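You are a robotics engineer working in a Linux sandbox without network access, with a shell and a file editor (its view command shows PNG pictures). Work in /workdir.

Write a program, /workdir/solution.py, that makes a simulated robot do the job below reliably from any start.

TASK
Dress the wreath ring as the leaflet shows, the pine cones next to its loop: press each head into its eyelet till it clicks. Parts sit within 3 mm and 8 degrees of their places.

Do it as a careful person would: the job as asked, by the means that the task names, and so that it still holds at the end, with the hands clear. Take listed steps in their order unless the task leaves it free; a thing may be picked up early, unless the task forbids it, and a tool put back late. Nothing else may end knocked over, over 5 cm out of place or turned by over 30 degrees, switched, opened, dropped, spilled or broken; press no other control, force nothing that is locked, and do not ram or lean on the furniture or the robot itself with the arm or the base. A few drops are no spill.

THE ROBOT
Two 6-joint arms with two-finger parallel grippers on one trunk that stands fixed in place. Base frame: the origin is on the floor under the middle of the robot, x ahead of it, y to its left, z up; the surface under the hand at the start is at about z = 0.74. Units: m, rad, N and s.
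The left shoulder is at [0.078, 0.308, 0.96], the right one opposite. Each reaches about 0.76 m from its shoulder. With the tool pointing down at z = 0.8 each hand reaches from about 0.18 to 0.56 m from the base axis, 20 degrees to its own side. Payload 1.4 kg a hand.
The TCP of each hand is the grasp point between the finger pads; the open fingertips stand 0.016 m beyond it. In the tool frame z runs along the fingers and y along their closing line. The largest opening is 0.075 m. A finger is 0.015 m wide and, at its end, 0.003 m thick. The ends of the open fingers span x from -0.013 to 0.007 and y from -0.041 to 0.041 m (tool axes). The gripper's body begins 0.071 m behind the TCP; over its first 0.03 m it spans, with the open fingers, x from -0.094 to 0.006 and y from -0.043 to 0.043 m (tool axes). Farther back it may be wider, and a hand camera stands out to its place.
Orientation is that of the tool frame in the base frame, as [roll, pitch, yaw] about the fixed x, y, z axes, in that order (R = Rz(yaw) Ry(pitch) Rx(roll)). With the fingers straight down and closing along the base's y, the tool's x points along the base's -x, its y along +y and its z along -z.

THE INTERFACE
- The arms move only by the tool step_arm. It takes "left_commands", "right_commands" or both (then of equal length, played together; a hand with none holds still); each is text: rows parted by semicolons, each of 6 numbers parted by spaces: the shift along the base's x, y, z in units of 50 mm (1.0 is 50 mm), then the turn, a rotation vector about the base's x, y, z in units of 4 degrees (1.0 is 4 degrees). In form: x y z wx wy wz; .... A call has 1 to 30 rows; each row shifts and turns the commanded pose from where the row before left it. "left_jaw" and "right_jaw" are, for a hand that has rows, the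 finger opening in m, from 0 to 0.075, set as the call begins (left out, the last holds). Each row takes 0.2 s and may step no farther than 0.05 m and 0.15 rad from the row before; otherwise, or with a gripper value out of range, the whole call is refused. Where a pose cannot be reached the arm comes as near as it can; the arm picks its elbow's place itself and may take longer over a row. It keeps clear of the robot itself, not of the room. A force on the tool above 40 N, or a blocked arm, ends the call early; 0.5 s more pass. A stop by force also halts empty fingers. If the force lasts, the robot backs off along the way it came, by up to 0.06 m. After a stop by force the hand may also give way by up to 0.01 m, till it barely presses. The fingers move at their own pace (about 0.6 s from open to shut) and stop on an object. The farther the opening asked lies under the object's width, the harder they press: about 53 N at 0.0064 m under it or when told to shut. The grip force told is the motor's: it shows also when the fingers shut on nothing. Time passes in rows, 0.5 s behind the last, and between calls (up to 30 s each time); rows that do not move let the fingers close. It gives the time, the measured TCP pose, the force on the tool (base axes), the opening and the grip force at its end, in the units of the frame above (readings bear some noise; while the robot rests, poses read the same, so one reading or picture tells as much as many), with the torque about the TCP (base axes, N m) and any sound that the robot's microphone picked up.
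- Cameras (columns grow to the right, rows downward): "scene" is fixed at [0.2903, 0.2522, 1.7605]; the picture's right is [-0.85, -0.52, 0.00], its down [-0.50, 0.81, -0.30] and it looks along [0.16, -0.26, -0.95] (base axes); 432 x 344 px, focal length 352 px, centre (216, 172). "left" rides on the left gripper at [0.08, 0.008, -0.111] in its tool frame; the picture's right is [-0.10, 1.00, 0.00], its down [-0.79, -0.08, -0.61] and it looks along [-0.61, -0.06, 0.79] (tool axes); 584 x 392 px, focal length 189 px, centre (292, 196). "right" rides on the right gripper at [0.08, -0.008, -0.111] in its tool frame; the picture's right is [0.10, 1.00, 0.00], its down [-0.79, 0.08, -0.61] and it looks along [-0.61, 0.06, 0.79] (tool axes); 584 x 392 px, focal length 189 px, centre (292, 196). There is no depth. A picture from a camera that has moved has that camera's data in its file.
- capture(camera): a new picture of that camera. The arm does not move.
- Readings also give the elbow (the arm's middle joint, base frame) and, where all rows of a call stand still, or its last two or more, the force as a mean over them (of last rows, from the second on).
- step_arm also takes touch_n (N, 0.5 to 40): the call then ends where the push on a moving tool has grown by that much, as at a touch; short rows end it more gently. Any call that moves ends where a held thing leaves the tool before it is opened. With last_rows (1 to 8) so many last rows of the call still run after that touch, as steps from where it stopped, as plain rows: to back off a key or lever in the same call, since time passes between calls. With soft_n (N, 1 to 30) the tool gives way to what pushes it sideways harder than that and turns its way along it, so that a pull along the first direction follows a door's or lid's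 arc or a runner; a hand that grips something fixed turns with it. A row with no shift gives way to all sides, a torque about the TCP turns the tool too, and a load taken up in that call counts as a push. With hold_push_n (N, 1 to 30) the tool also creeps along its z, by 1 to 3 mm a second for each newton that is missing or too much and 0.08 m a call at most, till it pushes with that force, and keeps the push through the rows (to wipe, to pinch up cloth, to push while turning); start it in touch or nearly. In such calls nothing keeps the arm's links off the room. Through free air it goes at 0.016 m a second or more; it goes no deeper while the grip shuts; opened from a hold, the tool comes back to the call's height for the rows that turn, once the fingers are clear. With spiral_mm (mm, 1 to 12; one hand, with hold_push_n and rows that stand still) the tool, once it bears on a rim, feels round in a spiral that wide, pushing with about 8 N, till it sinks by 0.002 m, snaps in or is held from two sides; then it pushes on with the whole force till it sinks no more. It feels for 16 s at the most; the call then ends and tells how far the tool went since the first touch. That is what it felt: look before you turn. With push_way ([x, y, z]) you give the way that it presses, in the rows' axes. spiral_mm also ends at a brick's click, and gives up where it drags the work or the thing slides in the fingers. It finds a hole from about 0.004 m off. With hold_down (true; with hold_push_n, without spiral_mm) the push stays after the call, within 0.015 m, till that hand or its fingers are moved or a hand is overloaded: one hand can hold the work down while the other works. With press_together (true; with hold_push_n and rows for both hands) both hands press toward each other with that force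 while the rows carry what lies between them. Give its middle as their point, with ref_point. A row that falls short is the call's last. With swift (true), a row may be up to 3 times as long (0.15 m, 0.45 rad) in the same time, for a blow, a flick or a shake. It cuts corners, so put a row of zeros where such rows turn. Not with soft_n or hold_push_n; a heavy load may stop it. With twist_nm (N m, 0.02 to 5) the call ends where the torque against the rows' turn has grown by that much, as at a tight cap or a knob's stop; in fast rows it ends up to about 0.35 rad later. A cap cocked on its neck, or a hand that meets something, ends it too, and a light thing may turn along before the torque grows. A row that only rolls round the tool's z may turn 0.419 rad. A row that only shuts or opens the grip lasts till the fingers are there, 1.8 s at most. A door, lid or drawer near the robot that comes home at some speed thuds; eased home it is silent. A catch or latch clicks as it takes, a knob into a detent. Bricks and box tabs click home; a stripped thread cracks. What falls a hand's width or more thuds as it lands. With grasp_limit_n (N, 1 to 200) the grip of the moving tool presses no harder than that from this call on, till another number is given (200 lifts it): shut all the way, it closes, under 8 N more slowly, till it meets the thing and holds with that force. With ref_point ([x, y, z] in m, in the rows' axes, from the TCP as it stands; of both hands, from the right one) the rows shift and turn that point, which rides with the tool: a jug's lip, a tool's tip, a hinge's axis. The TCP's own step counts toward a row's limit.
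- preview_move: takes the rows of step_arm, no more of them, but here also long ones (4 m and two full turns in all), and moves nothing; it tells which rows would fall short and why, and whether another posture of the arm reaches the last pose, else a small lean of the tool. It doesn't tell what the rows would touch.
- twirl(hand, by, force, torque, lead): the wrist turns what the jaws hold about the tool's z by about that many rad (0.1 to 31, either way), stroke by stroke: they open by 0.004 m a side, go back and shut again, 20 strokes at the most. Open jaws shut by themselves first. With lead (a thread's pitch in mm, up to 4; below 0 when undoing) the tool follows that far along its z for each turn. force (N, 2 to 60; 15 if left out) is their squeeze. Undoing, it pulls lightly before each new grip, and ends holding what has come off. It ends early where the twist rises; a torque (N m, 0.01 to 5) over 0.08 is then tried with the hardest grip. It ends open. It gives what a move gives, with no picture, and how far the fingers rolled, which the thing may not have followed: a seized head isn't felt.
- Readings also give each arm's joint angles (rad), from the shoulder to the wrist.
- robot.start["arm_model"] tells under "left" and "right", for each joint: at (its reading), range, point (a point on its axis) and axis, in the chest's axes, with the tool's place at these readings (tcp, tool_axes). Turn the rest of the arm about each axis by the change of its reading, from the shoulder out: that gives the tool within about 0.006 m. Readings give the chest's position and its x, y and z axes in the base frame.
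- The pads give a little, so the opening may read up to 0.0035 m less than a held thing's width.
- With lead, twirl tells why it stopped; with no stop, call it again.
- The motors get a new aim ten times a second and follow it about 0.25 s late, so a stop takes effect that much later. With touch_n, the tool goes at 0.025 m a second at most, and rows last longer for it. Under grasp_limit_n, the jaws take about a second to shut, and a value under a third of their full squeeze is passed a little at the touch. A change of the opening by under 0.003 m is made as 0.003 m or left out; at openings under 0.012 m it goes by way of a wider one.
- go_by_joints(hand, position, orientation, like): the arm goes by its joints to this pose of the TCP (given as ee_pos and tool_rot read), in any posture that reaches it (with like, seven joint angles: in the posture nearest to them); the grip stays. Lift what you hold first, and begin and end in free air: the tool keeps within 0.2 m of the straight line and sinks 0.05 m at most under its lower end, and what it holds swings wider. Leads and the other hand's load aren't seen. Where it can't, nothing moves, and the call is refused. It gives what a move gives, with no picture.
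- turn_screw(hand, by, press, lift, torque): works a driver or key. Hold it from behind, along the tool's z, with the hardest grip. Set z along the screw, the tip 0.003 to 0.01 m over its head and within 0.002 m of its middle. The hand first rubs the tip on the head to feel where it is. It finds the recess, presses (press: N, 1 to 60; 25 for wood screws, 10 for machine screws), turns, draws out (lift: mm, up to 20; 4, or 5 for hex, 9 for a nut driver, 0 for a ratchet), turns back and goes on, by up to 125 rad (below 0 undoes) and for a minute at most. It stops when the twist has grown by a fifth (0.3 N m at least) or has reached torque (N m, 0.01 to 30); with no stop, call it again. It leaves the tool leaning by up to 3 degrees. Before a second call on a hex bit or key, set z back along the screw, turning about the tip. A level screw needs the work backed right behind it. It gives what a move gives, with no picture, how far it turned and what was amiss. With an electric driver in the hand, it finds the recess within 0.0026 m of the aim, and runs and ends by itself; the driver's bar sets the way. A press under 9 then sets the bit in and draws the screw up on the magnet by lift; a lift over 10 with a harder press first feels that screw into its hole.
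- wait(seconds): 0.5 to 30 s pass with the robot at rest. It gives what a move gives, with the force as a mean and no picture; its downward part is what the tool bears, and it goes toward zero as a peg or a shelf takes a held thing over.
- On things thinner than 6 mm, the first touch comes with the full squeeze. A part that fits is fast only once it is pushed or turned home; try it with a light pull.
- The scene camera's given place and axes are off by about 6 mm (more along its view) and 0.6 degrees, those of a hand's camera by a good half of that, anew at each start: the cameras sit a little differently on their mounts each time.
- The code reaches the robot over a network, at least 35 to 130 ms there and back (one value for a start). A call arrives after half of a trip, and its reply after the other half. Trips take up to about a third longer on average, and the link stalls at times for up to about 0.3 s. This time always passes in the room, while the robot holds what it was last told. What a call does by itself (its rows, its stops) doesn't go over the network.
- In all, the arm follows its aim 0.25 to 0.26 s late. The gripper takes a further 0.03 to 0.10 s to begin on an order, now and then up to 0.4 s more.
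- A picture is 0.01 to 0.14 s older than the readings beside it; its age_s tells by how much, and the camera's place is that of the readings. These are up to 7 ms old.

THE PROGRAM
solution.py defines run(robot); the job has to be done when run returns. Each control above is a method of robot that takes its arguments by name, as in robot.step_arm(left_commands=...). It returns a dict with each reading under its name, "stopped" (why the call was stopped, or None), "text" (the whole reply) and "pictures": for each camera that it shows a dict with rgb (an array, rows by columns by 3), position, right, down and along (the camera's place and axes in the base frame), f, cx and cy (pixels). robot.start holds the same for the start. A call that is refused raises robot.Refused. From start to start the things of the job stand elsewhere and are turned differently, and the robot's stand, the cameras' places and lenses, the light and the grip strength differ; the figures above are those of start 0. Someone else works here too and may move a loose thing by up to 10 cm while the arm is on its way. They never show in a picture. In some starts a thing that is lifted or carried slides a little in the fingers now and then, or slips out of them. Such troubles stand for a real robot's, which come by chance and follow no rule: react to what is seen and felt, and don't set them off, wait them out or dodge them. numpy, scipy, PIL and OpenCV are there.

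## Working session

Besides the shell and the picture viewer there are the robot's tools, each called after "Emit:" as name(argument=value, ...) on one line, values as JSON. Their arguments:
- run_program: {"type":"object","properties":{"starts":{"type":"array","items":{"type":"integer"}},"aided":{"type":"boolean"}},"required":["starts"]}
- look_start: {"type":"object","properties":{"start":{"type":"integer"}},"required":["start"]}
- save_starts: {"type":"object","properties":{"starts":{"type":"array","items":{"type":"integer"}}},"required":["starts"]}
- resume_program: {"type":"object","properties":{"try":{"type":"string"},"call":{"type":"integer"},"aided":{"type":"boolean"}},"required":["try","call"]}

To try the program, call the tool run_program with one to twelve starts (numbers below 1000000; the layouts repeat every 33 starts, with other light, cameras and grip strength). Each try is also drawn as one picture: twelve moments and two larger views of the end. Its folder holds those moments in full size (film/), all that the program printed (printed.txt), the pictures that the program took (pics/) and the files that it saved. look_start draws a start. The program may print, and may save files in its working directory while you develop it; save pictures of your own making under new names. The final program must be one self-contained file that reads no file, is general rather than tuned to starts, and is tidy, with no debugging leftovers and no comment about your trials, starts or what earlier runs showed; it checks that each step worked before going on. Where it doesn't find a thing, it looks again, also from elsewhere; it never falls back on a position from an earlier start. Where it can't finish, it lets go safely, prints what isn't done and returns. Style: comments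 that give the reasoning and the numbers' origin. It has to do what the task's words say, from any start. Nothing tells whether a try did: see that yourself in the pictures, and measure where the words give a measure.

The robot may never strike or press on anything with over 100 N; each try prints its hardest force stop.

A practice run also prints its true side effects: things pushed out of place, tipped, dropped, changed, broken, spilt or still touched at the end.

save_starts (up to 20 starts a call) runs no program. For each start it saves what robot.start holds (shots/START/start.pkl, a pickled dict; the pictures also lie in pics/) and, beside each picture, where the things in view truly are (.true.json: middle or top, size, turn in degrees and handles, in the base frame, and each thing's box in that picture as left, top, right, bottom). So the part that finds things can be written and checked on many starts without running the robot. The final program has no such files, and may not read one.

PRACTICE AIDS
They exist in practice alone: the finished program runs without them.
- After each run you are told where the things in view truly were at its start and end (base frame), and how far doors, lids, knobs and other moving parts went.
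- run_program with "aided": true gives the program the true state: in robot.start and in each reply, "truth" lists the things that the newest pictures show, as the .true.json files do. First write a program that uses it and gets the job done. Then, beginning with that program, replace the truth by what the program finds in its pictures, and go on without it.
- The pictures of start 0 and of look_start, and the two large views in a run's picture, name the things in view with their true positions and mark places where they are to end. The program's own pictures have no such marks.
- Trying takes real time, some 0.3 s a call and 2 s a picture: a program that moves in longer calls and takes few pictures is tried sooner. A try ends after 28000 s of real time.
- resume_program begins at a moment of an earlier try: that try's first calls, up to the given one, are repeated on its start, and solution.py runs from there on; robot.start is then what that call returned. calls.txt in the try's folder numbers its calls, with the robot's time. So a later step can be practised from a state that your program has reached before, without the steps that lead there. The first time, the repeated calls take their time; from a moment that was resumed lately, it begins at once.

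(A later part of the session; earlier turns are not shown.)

```bash
cd /workdir && ls && wc -l core.py && sed -n 1,420p core.py
```

```text
__pycache__
b1.py
bench.py
bench2.py
chk.py
col.py
core.py
core_v1.py
core_v2.py
dev1.py
dev2.py
dev3.py
dev4.py
dev5.py
dev6.py
dev7.py
dev8.py
devwrap.py
ed.py
ev.py
exp1.py
exp_ins.py
ey.py
kin.py
lay.py
lay2.py
lib.py
lin.pkl
loopavg.py
m.pkl
m2.pkl
mk.sh
mkres.py
mod.py
mod2.py
mod3.py
mod4.py
obs.pkl
obs.py
off.py
pics
runs
sheet.py
shots
sl.py
solution.py
start0
sum.py
t.py
t2.py
v
1163 core.py
"""Dress the wreath ring: press eleven heads into their eyelets in the leaflet's order.

Everything is found with the hand cameras.  The ring's eyelets double as a calibration
target, because the joint readings are off by some degrees.  Units: m, rad, N.
"""
import cv2
import numpy as np
from scipy import ndimage
from scipy.spatial.transform import Rotation

UP = np.array([0.0, 0.0, 1.0])

# ---------------------------------------------------------------- the kit
TABLE = 0.74
DECK = 0.758            # top of the eyelets, and of the boards that the heads stand in
STEM = 0.014            # length of a stem below its collar
RING_RADIUS = 0.135     # to the tips of its leaves
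EYELET_RADIUS = 0.102   # the eyelets form a regular 11-gon, the loop between two of them
EYELET_ANGLES = (np.arange(11) + 0.5) * 2 * np.pi / 11
BOARD = np.array([0.112, 0.068])    # half size of a board, and its two rows of three holes
BOARD_HOLES = np.array([[x, y, 0] for x in (-0.078, 0, 0.078) for y in (-0.038, 0.038)])
# The leaflet's view from above, counter-clockwise from the loop, and its steps 2 to 5.
PATTERN = ['cone', 'succulent', 'rose', 'berries', 'succulent', 'rose',
           'succulent', 'berries', 'rose', 'succulent', 'cone']
STEPS = ['cone', 'succulent', 'rose', 'berries']
# A head as a spheroid: height of its middle over the collar, radius, half height.
SHAPE = {'cone': (0.013, 0.019, 0.019), 'succulent': (0.0095, 0.022, 0.012),
         'rose': (0.015, 0.022, 0.014), 'berries': (0.012, 0.021, 0.015)}
# The jaws read less than this only if they have missed a head's widest part.
FULL_WIDTH = {'cone': 0.0385, 'succulent': 0.045, 'rose': 0.045, 'berries': 0.045}
# Looks of each material beside the grey table: hue in degrees in the plane of log(R/G)
# and log(G/B), then the ranges of saturation, log brightness and roughness.
MATERIALS = {
    'table': (0, (0, 0), (-1.4, 0.6), (0, 0.025)),
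    'finger': (0, (0, 0), (-4, -1.2), (0, 0.04)),
    'wood': (58, (0.14, 0.9), (-1.4, 0.6), (0, 0.025)),
    'cone': (36, (0.13, 0.6), (-3.5, -0.6), (0.05, 9)),
    'rose': (77, (0.13, 0.4), (-2.0, 0.3), (0.04, 9)),
    'succulent': (178, (0.2, 0.8), (-3.5, -0.6), (0.03, 9)),
    'berries': (-2, (0.6, 2.2), (-3.5, -0.3), (0, 9)),
    'leaf': (176, (0.1, 0.5), (-0.6, 0.4), (0, 9)),
    'band': (128, (0.12, 0.4), (-1.5, 0.4), (0, 9)),
    'stem': (118, (0.35, 0.9), (-2.5, 0.1), (0, 9)),
}

# Log odds of an eyelet, a logistic fit to pictures of the ring in sun and shade.  The
# columns weigh log(R/G), log G and log(G/B).
EYELET_BIAS = -6.4
EYELET_WEIGHTS = np.array([[17, -3.6, 28],      # the hole, less the band round it
                           [29, 5.9, 37],       # the brass rim, less the band
                           [-24, 4.1, 3],       # the band
                           [-38, -10, -63],     # the spread in the band
                           [-48, 7.5, -24]])    # the spread within the eyelet

# ---------------------------------------------------------------- the arm
JOINTS = [0, 1, 3, 4, 5, 6]     # the third reading is a placeholder
SHOULDER, ELBOW, WRIST = 1, 2, slice(3, 5)
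STIFFNESS = np.array([80, 80, 80, 10, 10, 10.0])    # N m per rad of command ahead of a joint
FRICTION = np.array([3.5, 14, 9, 7, 6, 5.5]) * 1e-3  # how far a sliding joint trails, rad
BACKLASH = 0.0025               # play of the base joint to either side
# Leaning the tool forward gives reach and shows the camera the stem under a held head;
# much more lean would lower the camera onto the other heads.
TILT = 0.61
MOST_TILT = 0.87
EASY_BEND = 0.85                # a straighter elbow sways and settles late
REACH = 0.605                   # from the base joint, with that bend and the usual lean
TOE = np.array([0.004, 0, 0.0157])      # the lowest corner of the leaning fingertips, tool frame
# A head is widest 11 mm over its collar.  Gripped there with this spot of the pads, it is
# 5 mm from squeezing out over their edges, and the fingertips stay 5 mm over the deck.
WAIST = DECK + 0.011
PAD = np.array([0.0005, 0, 0.0103])
TRAVEL = 0.865                  # TCP height at which a held stem clears the tallest head
# The filter's state: joint offsets, camera mount, offsets that vary with posture, ring pose,
# shift of the whole arm, and how much higher the fingers are than all this puts them.
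OFFSET, MOUNT, LOCAL, RING, SHIFT = slice(0, 6), slice(6, 12), slice(12, 18), slice(18, 21), slice(21, 24)
FINGERS = 24
LOCAL_SD = np.array([1.3, 1.2, 1, 1.5, 1.5, 2]) * 1e-3


class Dropped(Exception):
    """The held head has left the fingers."""


class GiveUp(Exception):
    """A step cannot be finished."""


def note(*words):
    pass


# ---------------------------------------------------------------- geometry
def turn(vector):
    return cv2.Rodrigues(np.asarray(vector, float))[0]


def turn_of(matrix):
    return Rotation.from_matrix(matrix).as_rotvec()


def nearest_rotation(columns):
    u, _, vt = np.linalg.svd(np.array(columns).T)
    return u @ vt


def unit(v):
    return v / np.linalg.norm(v, axis=-1, keepdims=True)


def ahead(heading):
    return np.array([np.cos(heading), np.sin(heading), 0.0])


def tool(heading, tilt):
    """Fingers leaning towards the heading, closing level and across it, camera behind."""
    return turn(heading * UP) @ turn([0, -tilt, 0]) @ np.diag([-1.0, 1.0, -1.0])


def circle(radius, z=0.0, count=16):
    a = np.arange(count) * 2 * np.pi / count
    return np.c_[radius * np.cos(a), radius * np.sin(a), np.full(count, z)]


def grid(half, step):
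    a = np.arange(-round(half / step), round(half / step) + 1) * step
    return np.stack(np.meshgrid(a, a, indexing='ij'), -1)


def at_height(xy, z):
    xy = np.asarray(xy, float)[..., :2]
    return np.concatenate([xy, np.full(xy.shape[:-1] + (1,), z)], -1)


def eyelets(ring):
    a = EYELET_ANGLES + ring[2]
    return at_height(ring[:2] + EYELET_RADIUS * np.c_[np.cos(a), np.sin(a)], DECK)


def head_body(kind, foot):
    """Points round a head whose collar is at foot."""
    height, radius, half = SHAPE[kind]
    return foot + np.vstack([circle(radius * r, height + half * z)
                             for r, z in ((0.6, -0.7), (1.1, -0.2), (1.1, 0.5), (0.6, 1.3))])


class View:
    """A pinhole camera at a pose."""

    def __init__(self, picture, place, axes):
        self.place, self.axes, self.f = place, axes, picture['f']
        self.centre = np.array([picture['cx'], picture['cy']]) - 0.5

    def pixel(self, points):
        q = (points - self.place) @ self.axes
        return q[..., :2] / np.maximum(q[..., 2:], 1e-3) * self.f + self.centre

    def ray(self, pixels):
        return at_height((pixels - self.centre) / self.f, 1.0) @ self.axes.T

    def on_level(self, pixels, z):
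        d = self.ray(pixels)
        return self.place + d * (z - self.place[2]) / d[..., 2:]

    def paint(self, mask, points):
        """Blank the outline of a convex body in a mask."""
        if ((points - self.place) @ self.axes[:, 2]).min() > 0.01:
            hull = cv2.convexHull(np.clip(self.pixel(points), -3000, 3000).round().astype(np.int32))
            cv2.fillConvexPoly(mask, hull, 0)


def sample(image, pixels, how=cv2.INTER_LINEAR):
    """The image at any array of pixel positions; zero outside of it."""
    flat = pixels.reshape(-1, pixels.shape[-2], 2).astype(np.float32)
    return cv2.remap(image, flat, None, how).reshape(pixels.shape[:-1] + image.shape[2:])


# ---------------------------------------------------------------- seeing
def table_colour(rgb, view):
    """Log colour of the table, which fills most of the working area: the white balance."""
    area = at_height(grid(0.22, 0.004) + [0.5, 0.6 * view.place[1]], TABLE)
    colours = np.log(sample(rgb, view.pixel(area)).reshape(-1, 3) + 4)
    colours = colours[colours[:, 1] > np.log(70)]     # not the black hand, nor off the picture
    grey = np.median(colours, 0)
    for spread in (0.08, 0.04):
        grey = np.median(colours[np.linalg.norm(np.diff(colours - grey), axis=1) < spread], 0)
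    return grey.astype(np.float32)


def materials(rgb, grey):
    """For each material, how likely each pixel shows it."""
    log = np.log(cv2.GaussianBlur(rgb, (0, 0), 0.7) + 4) - grey
    light = log[..., 1]
    red, yellow = log[..., 0] - light, light - log[..., 2]
    # A median of gradients is large on petals and scales, but not along a single edge.
    slope = np.clip(500 * np.hypot(*np.gradient(light)), 0, 255).astype(np.uint8)
    rough = cv2.medianBlur(slope, 9).astype(np.float32) / 500
    noise = 0.018 + 0.012 * np.exp(-0.7 * light)       # dark pixels have noisy colour
    likely = []
    for hue, saturation, brightness, roughness in MATERIALS.values():
        c, s = float(np.cos(np.radians(hue))), float(np.sin(np.radians(hue)))
        t = np.clip(red * c + yellow * s, *saturation)
        misfit = (((red - t * c) ** 2 + (yellow - t * s) ** 2) / (noise + 0.07 * t) ** 2
                  + ((light - np.clip(light, *brightness)) / 0.25) ** 2
                  + np.minimum(((rough - np.clip(rough, *roughness)) / 0.012) ** 2, 5))
        likely.append(np.exp(-0.5 * misfit))
    return dict(zip(MATERIALS, likely / (sum(likely) + 0.01)))


def disc(inner, outer, step):
    """Averaging kernel over a disc or an annulus."""
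    r = np.linalg.norm(grid(outer + step, step), axis=2)
    k = np.clip((outer - r) / step + 0.5, 0, 1) * (np.clip((r - inner) / step + 0.5, 0, 1) if inner else 1)
    return (k / k.sum()).astype(np.float32)


def average(image, inner, outer, step):
    return cv2.filter2D(image, -1, disc(inner, outer, step))


class Shot:
    """One picture of a hand camera; clear is 1 where the hand does not hide the scene."""

    def __init__(self, rgb, view, clear, grey):
        self.rgb, self.view, self.clear, self.grey = rgb, view, clear, grey
        self._likely = None

    def likely(self, *names):
        if self._likely is None:
            self._likely = materials(self.rgb, self.grey)
        return sum(self._likely[name] for name in names)

    def mean(self, image, points):
        """Mean over each set of points that is in view; it fades if under half of them are."""
        both = sample(np.dstack([image * self.clear, self.clear]), self.view.pixel(points)).mean(-2)
        return both[..., 0] / np.maximum(both[..., 1], 0.5)

    def head_scores(self, kind, middles):
        """How well a head's outline round each middle is filled with its colour, and no more."""
        _, radius, half = SHAPE[kind]
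        sight = unit(middles - self.view.place)
        across = unit(np.cross(sight, UP))
        upward = np.cross(across, sight) * np.sqrt(half ** 2 + (radius ** 2 - half ** 2) * sight[..., 2:] ** 2)
        colour = self.likely(kind, 'leaf', 'stem') if kind == 'succulent' else self.likely(kind)

        def rings(*sizes):
            c = np.vstack([circle(size, count=24) for size in sizes])
            return self.mean(colour, middles[..., None, :] + c[:, :1] * radius * across[..., None, :]
                             + c[:, 1:2] * upward[..., None, :])
        return rings(0.35, 0.6, 0.8, 0.93) - rings(1.07, 1.2, 1.35)

    def find_head(self, kind, near, within, level=DECK):
        middles = at_height(near[:2] + grid(within, 0.001), level + SHAPE[kind][0])
        scores = ndimage.gaussian_filter(self.head_scores(kind, middles), 1)
        best = np.unravel_index(scores.argmax(), scores.shape)
        return middles[best][:2], scores[best]

    def find_board(self, near):
        """Pose of the board near a place, the evidence for it, and its heads as (kind, place)."""
        step = 0.004
        spots = near[:2] + grid(0.26, step)
        scores = np.array([self.head_scores(kind, at_height(spots, DECK + SHAPE[kind][0])) for kind in STEPS])
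        heads = np.maximum(ndimage.maximum_filter(scores.max(0), 3) - 0.25, 0)
        wood = sample(self.likely('wood') * self.clear, self.view.pixel(at_height(spots, DECK)))
        offsets, fits = at_height(grid(0.16, step), 0), []
        yaws = np.radians(np.arange(0, 180, 3))
        for yaw in yaws:
            local = offsets @ turn(yaw * UP)
            beyond = (abs(local[..., :2]) - BOARD).max(2)
            inside, border = beyond < 0, (beyond > 0) & (beyond < 0.02)
            holes = np.zeros(inside.shape, np.float32)
            holes[tuple((BOARD_HOLES @ turn(-yaw * UP) / step + len(holes) // 2).round().astype(int).T[:2])] = 1
            fits.append(cv2.filter2D(heads, -1, holes, borderType=cv2.BORDER_CONSTANT)
                        + 2 * cv2.filter2D(wood, -1, inside / inside.sum() - border / border.sum(),
                                           borderType=cv2.BORDER_CONSTANT))
        fits = np.array(fits) * (abs(spots - near[:2]).max(2) < 0.16)
        n, i, j = np.unravel_index(fits.argmax(), fits.shape)
        found = []
        for hole in spots[i, j] + (BOARD_HOLES @ turn(-yaws[n] * UP))[:, :2]:
            close = np.linalg.norm(spots - hole, axis=2) < 0.012
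            kind, best = np.unravel_index(scores[:, close].argmax(), (len(STEPS), close.sum()))
            note('hole', STEPS[kind], spots[close][best], round(float(scores[:, close].max()), 2))
            if scores[:, close].max() > 0.25:
                found.append((STEPS[kind], spots[close][best]))
        return np.r_[spots[i, j], yaws[n]], fits.max(), found

    def find_ring(self, near):
        """Centre of the ring near a place, and how much greener its band is than the ground."""
        log = np.log(cv2.GaussianBlur(self.rgb, (0, 0), 1) + 4) - self.grey
        green = np.clip(log @ np.float32([-5, 7.5, -2.5]), 0, 1)       # 0 on table, shade and wood
        centres = at_height(near[:2] + grid(0.2, 0.004), 0)[..., None, :]

        def greenness(z, *radii):
            return self.mean(green, centres + np.vstack([circle(r, z, 36) for r in radii]))
        scores = (greenness(DECK, 0.078, 0.09, 0.114, 0.126)
                  - (greenness(TABLE, 0.03, 0.055) + greenness(TABLE + 0.01, 0.148, 0.16)) / 2)
        return centres[np.unravel_index(scores.argmax(), scores.shape)][0, :2], scores.max()

    def ring_turn(self, centre, seated, last):
        """The turn that suits the eyelets and the seated heads; among equals, nearest the last."""
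        yaws = last + np.radians(np.arange(-180, 180))
        evidence = 0.1 * np.cos(yaws - last)
        pixels, odds = self.eyelet_candidates(centre)
        for (x, y, _), weight in zip(self.view.on_level(pixels, DECK) - at_height(centre, 0), odds):
            if abs(np.hypot(x, y) - EYELET_RADIUS) < 0.02:
                evidence -= 0.015 * min(weight + 2, 6) * np.cos(11 * (np.arctan2(y, x) - yaws))
        for k in seated:
            spot = eyelets(np.zeros(3))[k] + circle(0.011, SHAPE[PATTERN[k]][0], 8)
            spots = at_height(centre, 0) + spot @ np.array([turn(yaw * UP).T for yaw in yaws])
            evidence += self.mean(self.likely(PATTERN[k]), spots)
        return yaws[evidence.argmax()]

    def loop_votes(self, ring):
        """For each gap between eyelets, how plainly it shows the loop's cord, from 0 to 1."""
        log = np.log(self.rgb + 4)
        cream = log @ np.float32([0.7, 0.7, -1])        # yellower and brighter than the table
        turns = np.array([turn((ring[2] + gap * 2 * np.pi / 11) * UP).T for gap in range(11)])
        arc = circle(1, count=32)[np.r_[0:12, 21:32]]
        middles = np.array([0.153, 0, DECK + 0.0045]) + at_height(grid(0.003, 0.0015), 0).reshape(-1, 1, 1, 3)
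        inside, cord, outside = (self.view.pixel(at_height(ring, 0) + (middles + radius * arc) @ turns)
                                 for radius in (0.0095, 0.0158, 0.022))
        ridge = sample(cream, cord) - np.maximum(sample(cream, inside), sample(cream, outside))
        seen = sample(self.clear, inside) * sample(self.clear, outside)
        return np.maximum((np.clip(ridge / 0.06, -1, 1) * seen).mean(2).max(0), 0)

    def hide(self, ring, seated):
        for k in seated:
            self.view.paint(self.clear, head_body(PATTERN[k], eyelets(ring)[k]))

    def shows_ring(self, ring, seated):
        """Whether the band lies here: in place, under 4 % of it looks like table or board."""
        self.hide(ring, seated)
        band = at_height(ring, 0) + np.vstack([circle(r, DECK, 48) for r in (0.092, 0.112)])
        return self.mean(self.likely('table', 'wood'), band[None])[0] < 0.07

    def eyelet_candidates(self, centre):
        """Pixels that look like eyelets and their log odds, the clearest first."""
        step = 0.001
        pixels = self.view.pixel(at_height(centre[:2] + grid(0.16, step), DECK))
        log = np.log(cv2.GaussianBlur(sample(self.rgb, pixels), (0, 0), 0.7) + 6) - self.grey
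        top = np.dstack([log[..., 0] - log[..., 1], log[..., 1], log[..., 1] - log[..., 2]])

        def spread(*ring):
            return np.sqrt(np.maximum(average(top ** 2, *ring, step) - average(top, *ring, step) ** 2, 0))
        band = average(top, 0.008, 0.0115, step)
        cues = (average(top, 0, 0.003, step) - band, average(top, 0.004, 0.007, step) - band,
                band, spread(0.008, 0.0115), spread(0, 0.007))
        odds = EYELET_BIAS + sum(cue @ weights for cue, weights in zip(cues, EYELET_WEIGHTS))
        odds[average(sample(self.clear, pixels), 0, 0.007, step) < 0.95] = -99
        peaks = (odds == ndimage.maximum_filter(odds, 21)) & (odds > -2)
        order = np.argsort(-odds[peaks])[:20]
        return pixels[peaks][order], odds[peaks][order]

    def eyelet_pixel(self, view, point):
        """Centre of the brass rim near a point, from the contrast across its outer edge."""
        step, reach = 0.0004, 7
        top = sample(np.sqrt(self.rgb), view.pixel(at_height(point[:2] + grid(0.014, step), DECK)), cv2.INTER_CUBIC)
        top = np.dstack([4 * (top[..., 0] - top[..., 1]), 1.5 * (top[..., 1] - top[..., 2]), 0.7 * top.mean(2)])
        edge = average(top, 0.005, 0.007, step) - average(top, 0.0072, 0.0095, step)
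        edge[..., 0] = np.maximum(edge[..., 0], 0)
        middle = slice(len(top) // 2 - reach, len(top) // 2 + reach + 1)
        s = (edge ** 2).sum(2)[middle, middle]
        i, j = np.unravel_index(s.argmax(), s.shape)
        if min(i, j) == 0 or max(i, j) == 2 * reach:
            return None

        def vertex(left, mid, right):
            return 0.5 * (left - right) / (left - 2 * mid + right)
        return view.pixel(point + step * np.array([i - reach + vertex(*s[i - 1:i + 2, j]),
                                                   j - reach + vertex(*s[i, j - 1:j + 2]), 0]))

    def find_stem(self, tip, reach):
        """Pixel of the end of an upright stem (6.4 mm thick, chamfered) expected near tip."""
        view = self.view
        body = tip + np.vstack([circle(0.0022), circle(0.0032, 0.001), circle(0.0032, 0.02)])
        hull = cv2.convexHull(view.pixel(body).astype(np.float32))[:, 0]
        hull = np.vstack([hull, hull[:1]]) - view.pixel(tip)
        length = np.r_[0, np.cumsum(np.linalg.norm(np.diff(hull, axis=0), axis=1))]

        def outline(shift):
            t = (np.arange(0, length[-1]) + shift) % length[-1]
            return np.c_[np.interp(t, length, hull[:, 0]), np.interp(t, length, hull[:, 1])]
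        edge = outline(0)
        normal = unit((outline(0.7) - outline(-0.7))[:, ::-1] * [1, -1])
        normal *= np.sign(((edge - edge.mean(0)) * normal).sum(1, keepdims=True))
        up = view.pixel(tip + 0.006 * UP) - view.pixel(tip)      # the head hides the rest
        edge, normal = edge[edge @ up < up @ up], normal[edge @ up < up @ up]
        end = normal @ unit(up) < -0.5
        weight = np.where(end, 0.5 / end.sum(), 0.5 / (~end).sum())

        def across(image, centres, out):
            return sample(image, centres[:, None] + edge + out * normal)
        green = self.likely('stem') + 0.5 * self.likely('band')
        centres = view.pixel(tip) + grid(reach, 0.5).reshape(-1, 2)
        score = (across(green, centres, -1.5) + across(green, centres, -3)
                 - across(green, centres, 1.5) - across(green, centres, 3)) @ weight / 2
        centres = centres[score.argmax()] + grid(1.5, 0.1).reshape(-1, 2)
        root = np.sqrt(self.rgb + 2)
        contrast = np.linalg.norm(across(root, centres, 0.7) - across(root, centres, -0.7), axis=2) ** 0.7
        return centres[(contrast @ weight).argmax()], score.max()


# ---------------------------------------------------------------- one arm
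class Arm:
    """An arm with its camera: kinematics, a Kalman filter for their errors, and moves."""

    def __init__(self, robot, hand):
        self.robot, self.hand, self.side = robot, hand, 1 if hand == 'left' else -1
        model, chest = robot.start['arm_model'][hand], np.array(robot.start['chest position'])
        self.zero, self.limits = np.array(model['at'])[JOINTS], np.array(model['range'])[JOINTS]
        self.pivots, self.axes = (model['point'] + chest)[JOINTS], unit(np.array(model['axis'])[JOINTS])
        self.tcp0, self.tool0 = model['tcp'] + chest, nearest_rotation(model['tool_axes'])
        self.base = self.pivots[0, :2]
        self.q = self.q_seen = np.array(robot.start[hand + '_joint angles'])[JOINTS]
        # Spreads: the wrist reads some degrees off, the camera sits some mm and 0.3 degrees off.
        self.state = np.zeros(25)
        self.cov = np.diag(np.r_[0.005, 0.005, 0.008, 0.045, 0.03, 0.045, [0.004] * 3, [0.003] * 3,
                                 LOCAL_SD, 0.05, 0.05, 0.3, [0.002] * 3, 0.002] ** 2)
        # Even so, fingers that point down over the table are only some mm from where they are
        # read.  So the shift of the arm goes with the offsets, and undoes their effect there.
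        tcp, _, axes, pivots = self.chain(self.joints_for(np.r_[self.base + [0.35, 0], 0.85], tool(0, 0))[0])
```

```bash
cd /workdir && sed -n 420,800p core.py
```

```text
        tcp, _, axes, pivots = self.chain(self.joints_for(np.r_[self.base + [0.35, 0], 0.85], tool(0, 0))[0])
        tie = np.eye(len(self.state))
        tie[SHIFT, OFFSET] = -np.cross(axes, tcp - pivots).T
        self.cov = tie @ self.cov @ tie.T
        self.play = np.zeros(6)
        self.grey = self.held = None
        self.tip = self.upright = self.source = None     # of a held head: stem's end and axis, where from
        self.snapped = False
        self.read(robot.start)
        self.command, self.in_step = self.reading, False
        self.mount = self.camera_in_tool(robot.start['pictures'][hand])

    # -- kinematics
    def chain(self, q):
        """TCP, tool axes, and each joint's axis and pivot at these joint angles."""
        rotation, shift, axes, pivots = np.eye(3), np.zeros(3), [], []
        for axis, pivot, angle in zip(self.axes, self.pivots, q - self.zero):
            axes.append(rotation @ axis)
            pivots.append(rotation @ pivot + shift)
            rotation = rotation @ turn(axis * angle)
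            shift = pivots[-1] - rotation @ pivot
        return rotation @ self.tcp0 + shift, rotation @ self.tool0, np.array(axes), np.array(pivots)

    def joints_for(self, place, axes, seed=None):
        """Joint angles for a pose, and by how much they miss it."""
        q, weight = self.q if seed is None else seed, np.array([1, 1, 1, 0.2, 0.2, 0.2])
        lowest = self.limits[:, 0] + 0.3 * (np.arange(6) == ELBOW)     # never a straight elbow
        for _ in range(40):
            p, r, joint_axes, pivots = self.chain(q)
            miss = np.r_[place - p, turn_of(axes @ r.T)] * weight
            if np.linalg.norm(miss) < 1e-6:
                break
            jac = np.c_[np.cross(joint_axes, p - pivots), joint_axes].T * weight[:, None]
            step = np.linalg.solve(jac.T @ jac + 1e-5 * np.eye(6), jac.T @ miss)
            q = np.clip(q + step * min(1, 0.4 / (abs(step).max() + 1e-9)), lowest, self.limits[:, 1])
        return q, np.linalg.norm(miss)

    def read(self, reply):
        self.reply, self.width = reply, reply[self.hand + '_width']
        self.reading = (np.array(reply[self.hand + '_ee_pos']),
                        Rotation.from_euler('xyz', reply[self.hand + '_tool_rot']).as_matrix())
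        # The pose reads steadier than the joint angles do, so take the angles from it.
        told = np.array(reply[self.hand + '_joint angles'])[JOINTS]
        q = self.joints_for(*self.reading, told)[0]
        q = q if abs(q - told).max() < 0.012 else told
        if abs(q[0] - self.q[0]) > 0.0006:
            self.play[0] = np.clip(self.play[0] - q[0] + self.q[0], -BACKLASH, BACKLASH)
        self.q = q
        self.snapped |= 'snap' in reply['text']

    def error(self, state=None):
        state = self.state if state is None else state
        return state[OFFSET] + state[LOCAL] + self.play

    def pose(self):
        """Where the tool truly is."""
        place, axes = self.chain(self.q + self.error())[:2]
        return place + self.state[SHIFT], axes

    def point(self, tip):
        """A point given in the tool frame, and its motion for a turn of each joint."""
        p, r, axes, pivots = self.chain(self.q + self.error())
        return p + r @ tip + self.state[SHIFT], np.cross(axes, p + r @ tip - pivots).T

    def solve(self, place, axes):
        """The joint readings that go with a true pose, and by how much they miss it."""
        q, miss = self.joints_for(place - self.state[SHIFT], axes, self.q + self.error())
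        return q - self.error(), miss

    def bearing(self, xy):
        return np.arctan2(*(xy[:2] - self.base - self.state[SHIFT][:2])[::-1])

    def distance(self, xy):
        return np.linalg.norm(xy[..., :2] - self.base - self.state[SHIFT][:2], axis=-1)

    # -- moves
    def send(self, poses, jaw=None):
        rows = []
        for place, axes in poses:
            shift, swing = place - self.command[0], turn_of(axes @ self.command[1].T)
            parts = int(max(np.linalg.norm(shift) / 0.049, np.linalg.norm(swing) / 0.145)) + 1   # a row's limits
            rows += [' '.join('%.5f' % v for v in np.r_[shift / 0.05, swing / np.radians(4)] / parts)] * parts
            self.command = place, axes
        for first in range(0, len(rows), 30):
            order = {self.hand + '_commands': ';'.join(rows[first:first + 30])}
            if jaw is not None:
                order[self.hand + '_jaw'] = jaw
            self.read(self.robot.step_arm(**order))
            if self.reply['stopped'] or 'commanded pose is now' in self.reply['text']:
                note('stop', self.reply['stopped'])
                self.command, self.in_step = self.reading, False
                break
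        if self.held and self.width < 0.025:
            raise Dropped

    def resync(self):
        """Rows are relative, and their origin creeps by some mm; an absolute move resets it."""
        place, axes = self.reading
        try:
            self.read(self.robot.go_by_joints(
                hand=self.hand, position=list(place), like=self.reply[self.hand + '_joint angles'],
                orientation=list(Rotation.from_matrix(axes).as_euler('xyz'))))
        except self.robot.Refused as e:
            note('refused', e)
            return
        self.command, self.in_step = (place, axes), True

    def go(self, place, axes, step=0.03, jaw=None):
        """Move straight to a true pose; each joint is sent past its goal by its friction."""
        goal, miss = self.solve(place, axes)
        if miss > 0.001:
            note('unreachable', place, miss)
            raise GiveUp('out of reach')
        way = goal - self.q
        lead = FRICTION * np.sign(way) * (abs(way) > 0.3 * FRICTION)
        # With the lead from the first row on, all joints set off together and the tool does not dip.
        p, r = self.chain(self.q + lead)[:2]
        place, axes = self.chain(goal + lead)[:2]
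        swing = turn_of(axes @ r.T)
        count = int(max(np.linalg.norm(place - p) / step, np.linalg.norm(swing) / 0.12,
                        abs(way[ELBOW]) / 0.15)) + 1
        shares = np.arange(1, count + 1) / count
        if goal[ELBOW] < 0.9:     # near full stretch the elbow swings far and settles late
            shares = np.r_[shares[:-1], 1 - np.array([0.6, 0.3, 0.1, 0, 0]) / count]
        self.send([(p + (place - p) * t, turn(swing * t) @ r) for t in shares], jaw)

    def drive(self, *goals):
        """Command joint angles, one row for each set."""
        self.send([self.chain(q)[:2] for q in goals])

    def lower(self, point, level):
        """Sink a point of the tool by the shoulder alone; 10 mm too far presses with 3 N."""
        place, motion = self.point(point)
        change = np.zeros(6)
        change[SHOULDER] = (level - place[2]) / motion[2, SHOULDER]
        change += FRICTION * np.sign(change)
        self.drive(*[self.q + change * t for t in (0.5, 0.8, 1)])
        return self.point(point)[0][2]

    def jaws(self, opening):
        self.send([self.command] * 4, opening)

    def reaches(self, place, axes, bend=EASY_BEND):
        q, miss = self.solve(place, axes)
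        return miss < 0.001 and q[ELBOW] > bend

    def leaning(self, place, heading, tilt):
        """The tool, leaning as much more than tilt as it takes to work at a place."""
        for lean in np.arange(tilt, MOST_TILT, 0.02):
            if self.reaches(place + 0.035 * UP, tool(heading, lean), 0.8):
                return tool(heading, lean)
        raise GiveUp('a place is out of reach')

    def gripping(self, xy, axes):
        """Where the TCP goes to grip a head that stands at xy."""
        return at_height(xy, WAIST - self.state[FINGERS]) - axes @ PAD

    def go_near(self, place, axes, step=0.03, jaw=None):
        """Go to a pose in free air, drawn back till the elbow is well bent."""
        nearer = (place - back * ahead(self.bearing(place)) for back in np.arange(0, 0.3, 0.01))
        self.go(next((p for p in nearer if self.reaches(p, axes)), place), axes, step, jaw)

    def rise(self):
        """Straight up out of the heads, then on to the travelling height."""
        place, axes = self.pose()
        if place[2] < DECK + 0.04 and self.reaches(place + 0.03 * UP, axes, 0.4):
            self.go(place + 0.03 * UP, axes, 0.012)
        if place[2] < TRAVEL - 0.01:
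            self.go_near(at_height(place, TRAVEL), axes, 0.02)
        if not self.in_step:
            self.resync()

    def let_go(self):
        """Open by 6 mm a side: clear of the head, and still clear of its neighbours."""
        self.held, opening = None, min(self.width + 0.012, 0.075)
        for _ in range(4):      # a stop by force halts the fingers too
            self.jaws(opening)
            if self.width > opening - 0.004:
                break

    def park(self):
        self.rise()
        self.go([0.33, 0.32 * self.side, 0.97], tool(0.1 * self.side, 0.4))

    # -- looks
    def view(self, state=None):
        """The last picture's camera, moved by the errors of the joints and of its mount."""
        state = self.state if state is None else state
        place, axes, joint_axes, pivots = self.as_read
        place, axes = place + axes @ state[MOUNT][3:], axes @ turn(state[MOUNT][:3])
        for axis, pivot, angle in list(zip(joint_axes, pivots, self.error(state)))[::-1]:
            r = turn(axis * angle)
            place, axes = pivot + r @ (place - pivot), r @ axes
        return View(self.picture, place + state[SHIFT], axes)

    def camera_in_tool(self, picture):
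        return self.reading[1].T @ (picture['position'] - self.reading[0])

    def look(self):
        for _ in range(4):
            reply = self.robot.capture(camera=self.hand)
            self.picture = picture = reply['pictures'][self.hand]
            self.snapped |= 'snap' in reply['text']
            if np.linalg.norm(self.camera_in_tool(picture) - self.mount) < 0.0012:
                break
            note('moving', self.camera_in_tool(picture) - self.mount)
            self.read(self.robot.wait(seconds=0.5))      # the arm had not come to rest
        axes = nearest_rotation([picture['right'], picture['down'], picture['along']])
        self.as_read = (np.array(picture['position']), axes) + self.chain(self.q)[2:]
        # What was learnt about the posture's own errors fades as the posture changes.
        keep = 0.9 * np.exp(-np.linalg.norm(self.q - self.q_seen) / 0.5)
        self.q_seen = self.q
        self.state[LOCAL] *= keep
        self.cov[LOCAL] *= keep
        self.cov[:, LOCAL] *= keep
        self.cov[LOCAL, LOCAL] += np.diag((1 - keep ** 2) * LOCAL_SD ** 2)
        rgb, view = picture['rgb'].astype(np.float32), self.view()
        if self.grey is None:
            self.grey = table_colour(rgb, view)
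        return Shot(rgb, view, self.unhidden(view, rgb.shape[:2]), self.grey)

    def unhidden(self, view, shape):
        """Mask without the wedge-shaped fingers, the gripper's body and a held head."""
        mask, (place, axes), w = np.ones(shape, np.float32), self.pose(), self.width / 2
        finger = np.array([[0.005, w - 0.002, 0.018], [-0.008, w - 0.002, 0.019], [0.005, w + 0.006, 0.018],
                           [0.009, w - 0.002, -0.07], [0.009, w + 0.04, -0.045], [0.009, w + 0.04, -0.07],
                           [-0.06, w - 0.002, -0.07]])
        for mirror in (1, -1):
            view.paint(mask, place + finger * [1, mirror, 1] @ axes.T)
        mask[int(view.pixel(place + axes @ [-0.05, 0, -0.07])[1]):] = 0     # the picture is upside down
        if self.held:
            tip = place + axes @ self.tip
            view.paint(mask, head_body(self.held, tip + STEM * UP))
            view.paint(mask, tip + np.vstack([circle(0.0035), circle(0.0035, STEM)]))
        return mask

    def survey(self, target, heading):
        """Look at a spot from 0.35 m up, so that all round it lies below the fingertips."""
        self.rise()
        self.go_near(at_height(target, 1.02) - 0.14 * ahead(heading), tool(heading, 0.38), 0.04)
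        return self.look()

    # -- the filter
    def expect_ring(self, ring, spread, turn_spread):
        self.state[RING] = ring
        self.cov[RING], self.cov[:, RING] = 0, 0
        self.cov[RING, RING] = np.diag([spread, spread, turn_spread]) ** 2

    def feel_deck(self):
        """Touch the deck with the fingertips and update the filter; False if it is not there."""
        expected = DECK - self.state[FINGERS]
        for level in (expected - 0.008, expected - 0.015):
            height = self.lower(TOE, level)
            note('feel', (height - DECK) * 1e3, (level - DECK) * 1e3)
            if height > level + 0.0045:      # in free air it ends within 3 mm of its aim
                break
        if not self.in_step or abs(height - expected) > 0.0105:
            return False
        slope = np.zeros(len(self.state))
        slope[OFFSET] = slope[LOCAL] = self.point(TOE)[1][2]
        slope[SHIFT], slope[FINGERS] = UP, 1
        gain = self.cov @ slope / (slope @ self.cov @ slope + 0.0005 ** 2)
        self.state = self.state + gain * (expected - height)
        self.cov = self.cov - np.outer(gain, slope @ self.cov)
        note('felt', (height - expected) * 1e3, self.state[FINGERS] * 1e3)
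        return True

    def fit(self, numbers, pixels, noise, state, rounds):
        """Iterated Kalman update with eyelets seen at these pixels; outliers count less."""
        def misfit(x):
            return (self.view(x).pixel(eyelets(x[RING])[numbers]) - pixels).ravel() / noise
        prior = np.linalg.inv(self.cov)
        for i in range(rounds):
            e = misfit(state)
            jac = np.array([misfit(state + d) - e for d in 1e-6 * np.eye(len(state))]).T / 1e-6
            weight = 1 / np.sqrt(1 + (e / 2) ** 2) if i else np.ones(len(e))
            information = prior + jac.T @ (jac * weight[:, None])
            state = state - np.linalg.solve(information, prior @ (state - self.state) + jac.T @ (weight * e))
        return state, np.linalg.inv(information), (state - self.state) @ prior @ (state - self.state)

    def see_ring(self, shot, seated, within):
        """Update the ring and the calibration; gives the eyelets seen, none if they do not fit."""
        holes = eyelets(self.state[RING])
        shot.hide(self.state[RING], seated)
        free = np.array([k for k in range(11) if k not in seated])
        pixels, scores = shot.eyelet_candidates(self.state[RING])
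        best, best_value = None, 0
        for i in range(min(5, len(pixels))):
            # Pair one spot with its nearest eyelet and let the others follow.
            gaps = np.linalg.norm(holes[free] - shot.view.on_level(pixels[i], DECK), axis=1)
            if gaps.min() > within:
                continue
            state, numbers, spots = self.state, free[[gaps.argmin()]], [i]
            for tolerance in (0.012, 0.009, 0.006, 0.004):
                state, _, surprise = self.fit(numbers, pixels[spots], 0.5, state, 2)
                gaps = np.linalg.norm(self.view(state).on_level(pixels, DECK)[:, None]
                                      - eyelets(state[RING])[free], axis=2)
                close = gaps.min(0) < tolerance
                numbers, spots = free[close], gaps.argmin(0)[close]
                if not close.any():
                    break
            value = np.minimum(scores[spots] + 3, 8).sum() - 0.15 * surprise
            if value > best_value:
                best, best_value = (state, numbers), value
            if len(numbers) >= min(len(free), 6):
                break
        if best is None:
            note('ring: no match')
            return []
        state, numbers = best
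        view, holes = self.view(state), eyelets(state[RING])
        # Only eyelets seen at over 20 degrees, with the whole rim in view, are measured.
        plain = [k for k in free if sample(shot.clear, view.pixel(holes[k] + circle(0.007))).min() > 0.5
                 and unit(view.place - holes[k])[2] > 0.34]
        seen = {k: shot.eyelet_pixel(view, holes[k]) for k in plain if k in numbers}
        seen = {int(k): pixel for k, pixel in seen.items() if pixel is not None}
        if not seen or len(seen) < 0.55 * len(plain):
            note('ring: too few', list(seen), plain)
            return []
        state, cov, surprise = self.fit(list(seen), np.array(list(seen.values())), 0.25, state, 4)
        note('ring', len(seen), len(plain), round(surprise), state[RING])
        shot.view = self.view(state)
        if surprise > 60 or not shot.shows_ring(state[RING], seated):
            note('ring: rejected')
            return []
        self.state, self.cov = state, cov
        return list(seen)


# ---------------------------------------------------------------- the job
class Job:
    def __init__(self, robot):
        self.arms = [Arm(robot, 'left'), Arm(robot, 'right')]
        # The first looks go to the middle of the table and to either side of it.
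        self.ring = np.array([0.52, 0.0, 0.0])
        self.boards = {arm: np.array([0.52, 0.27 * arm.side, 0.0]) for arm in self.arms}
        self.heads = {arm: [] for arm in self.arms}      # (kind, place) on the arm's board
        self.seated, self.silent = [], []                # filled eyelets; those without a snap
        self.votes = np.zeros(11)                        # for the loop, by gap between eyelets
        self.active = None

    def use(self, arm):
        """One arm works at a time; the other waits at its side."""
        if self.active not in (None, arm):
            self.active.park()
        self.active = arm

    # -- the ring
    def see_ring(self, arm, shot, within):
        """Update the ring's pose.  While it is bare, only the loop tells which eyelet is which."""
        seen = arm.see_ring(shot, self.seated, within)
        if seen and not self.seated:
            self.votes = self.votes + shot.loop_votes(arm.state[RING]) ** 2
            gap = self.votes.argmax()
            note('votes', gap, self.votes)
            arm.state[RING][2] += gap * 2 * np.pi / 11
            self.votes, seen = np.roll(self.votes, -gap), [(k - gap) % 11 for k in seen]
        if seen:
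            self.ring = arm.state[RING].copy()
        return seen

    def find_ring(self, arm):
        """Search from above, from several sides if need be."""
        self.votes = self.votes / 2      # it may have been turned
        for swing in (-0.3, 0.0, -0.6, 0.4, -0.3, 0.7, 0.2, -0.8):
            shot = arm.survey(self.ring, arm.bearing(self.ring) + swing * arm.side)
            centre, score = shot.find_ring(self.ring)
            note('find_ring', centre, score)
            if score > 0.25:
                self.ring = np.r_[centre, shot.ring_turn(centre, self.seated, self.ring[2])]
                note('turn', self.ring)
                arm.expect_ring(self.ring, 0.02, 0.08)
                if self.see_ring(arm, shot, 0.028) or score > 0.45:
                    return
        raise GiveUp('the ring was not found')

    def calibrate(self, arm):
        """Views of the eyelets in differing postures give the offsets of joints and camera."""
        self.find_ring(arm)
        views = 0
        # Heading, tilt, height and distance short of the ring's centre.
```

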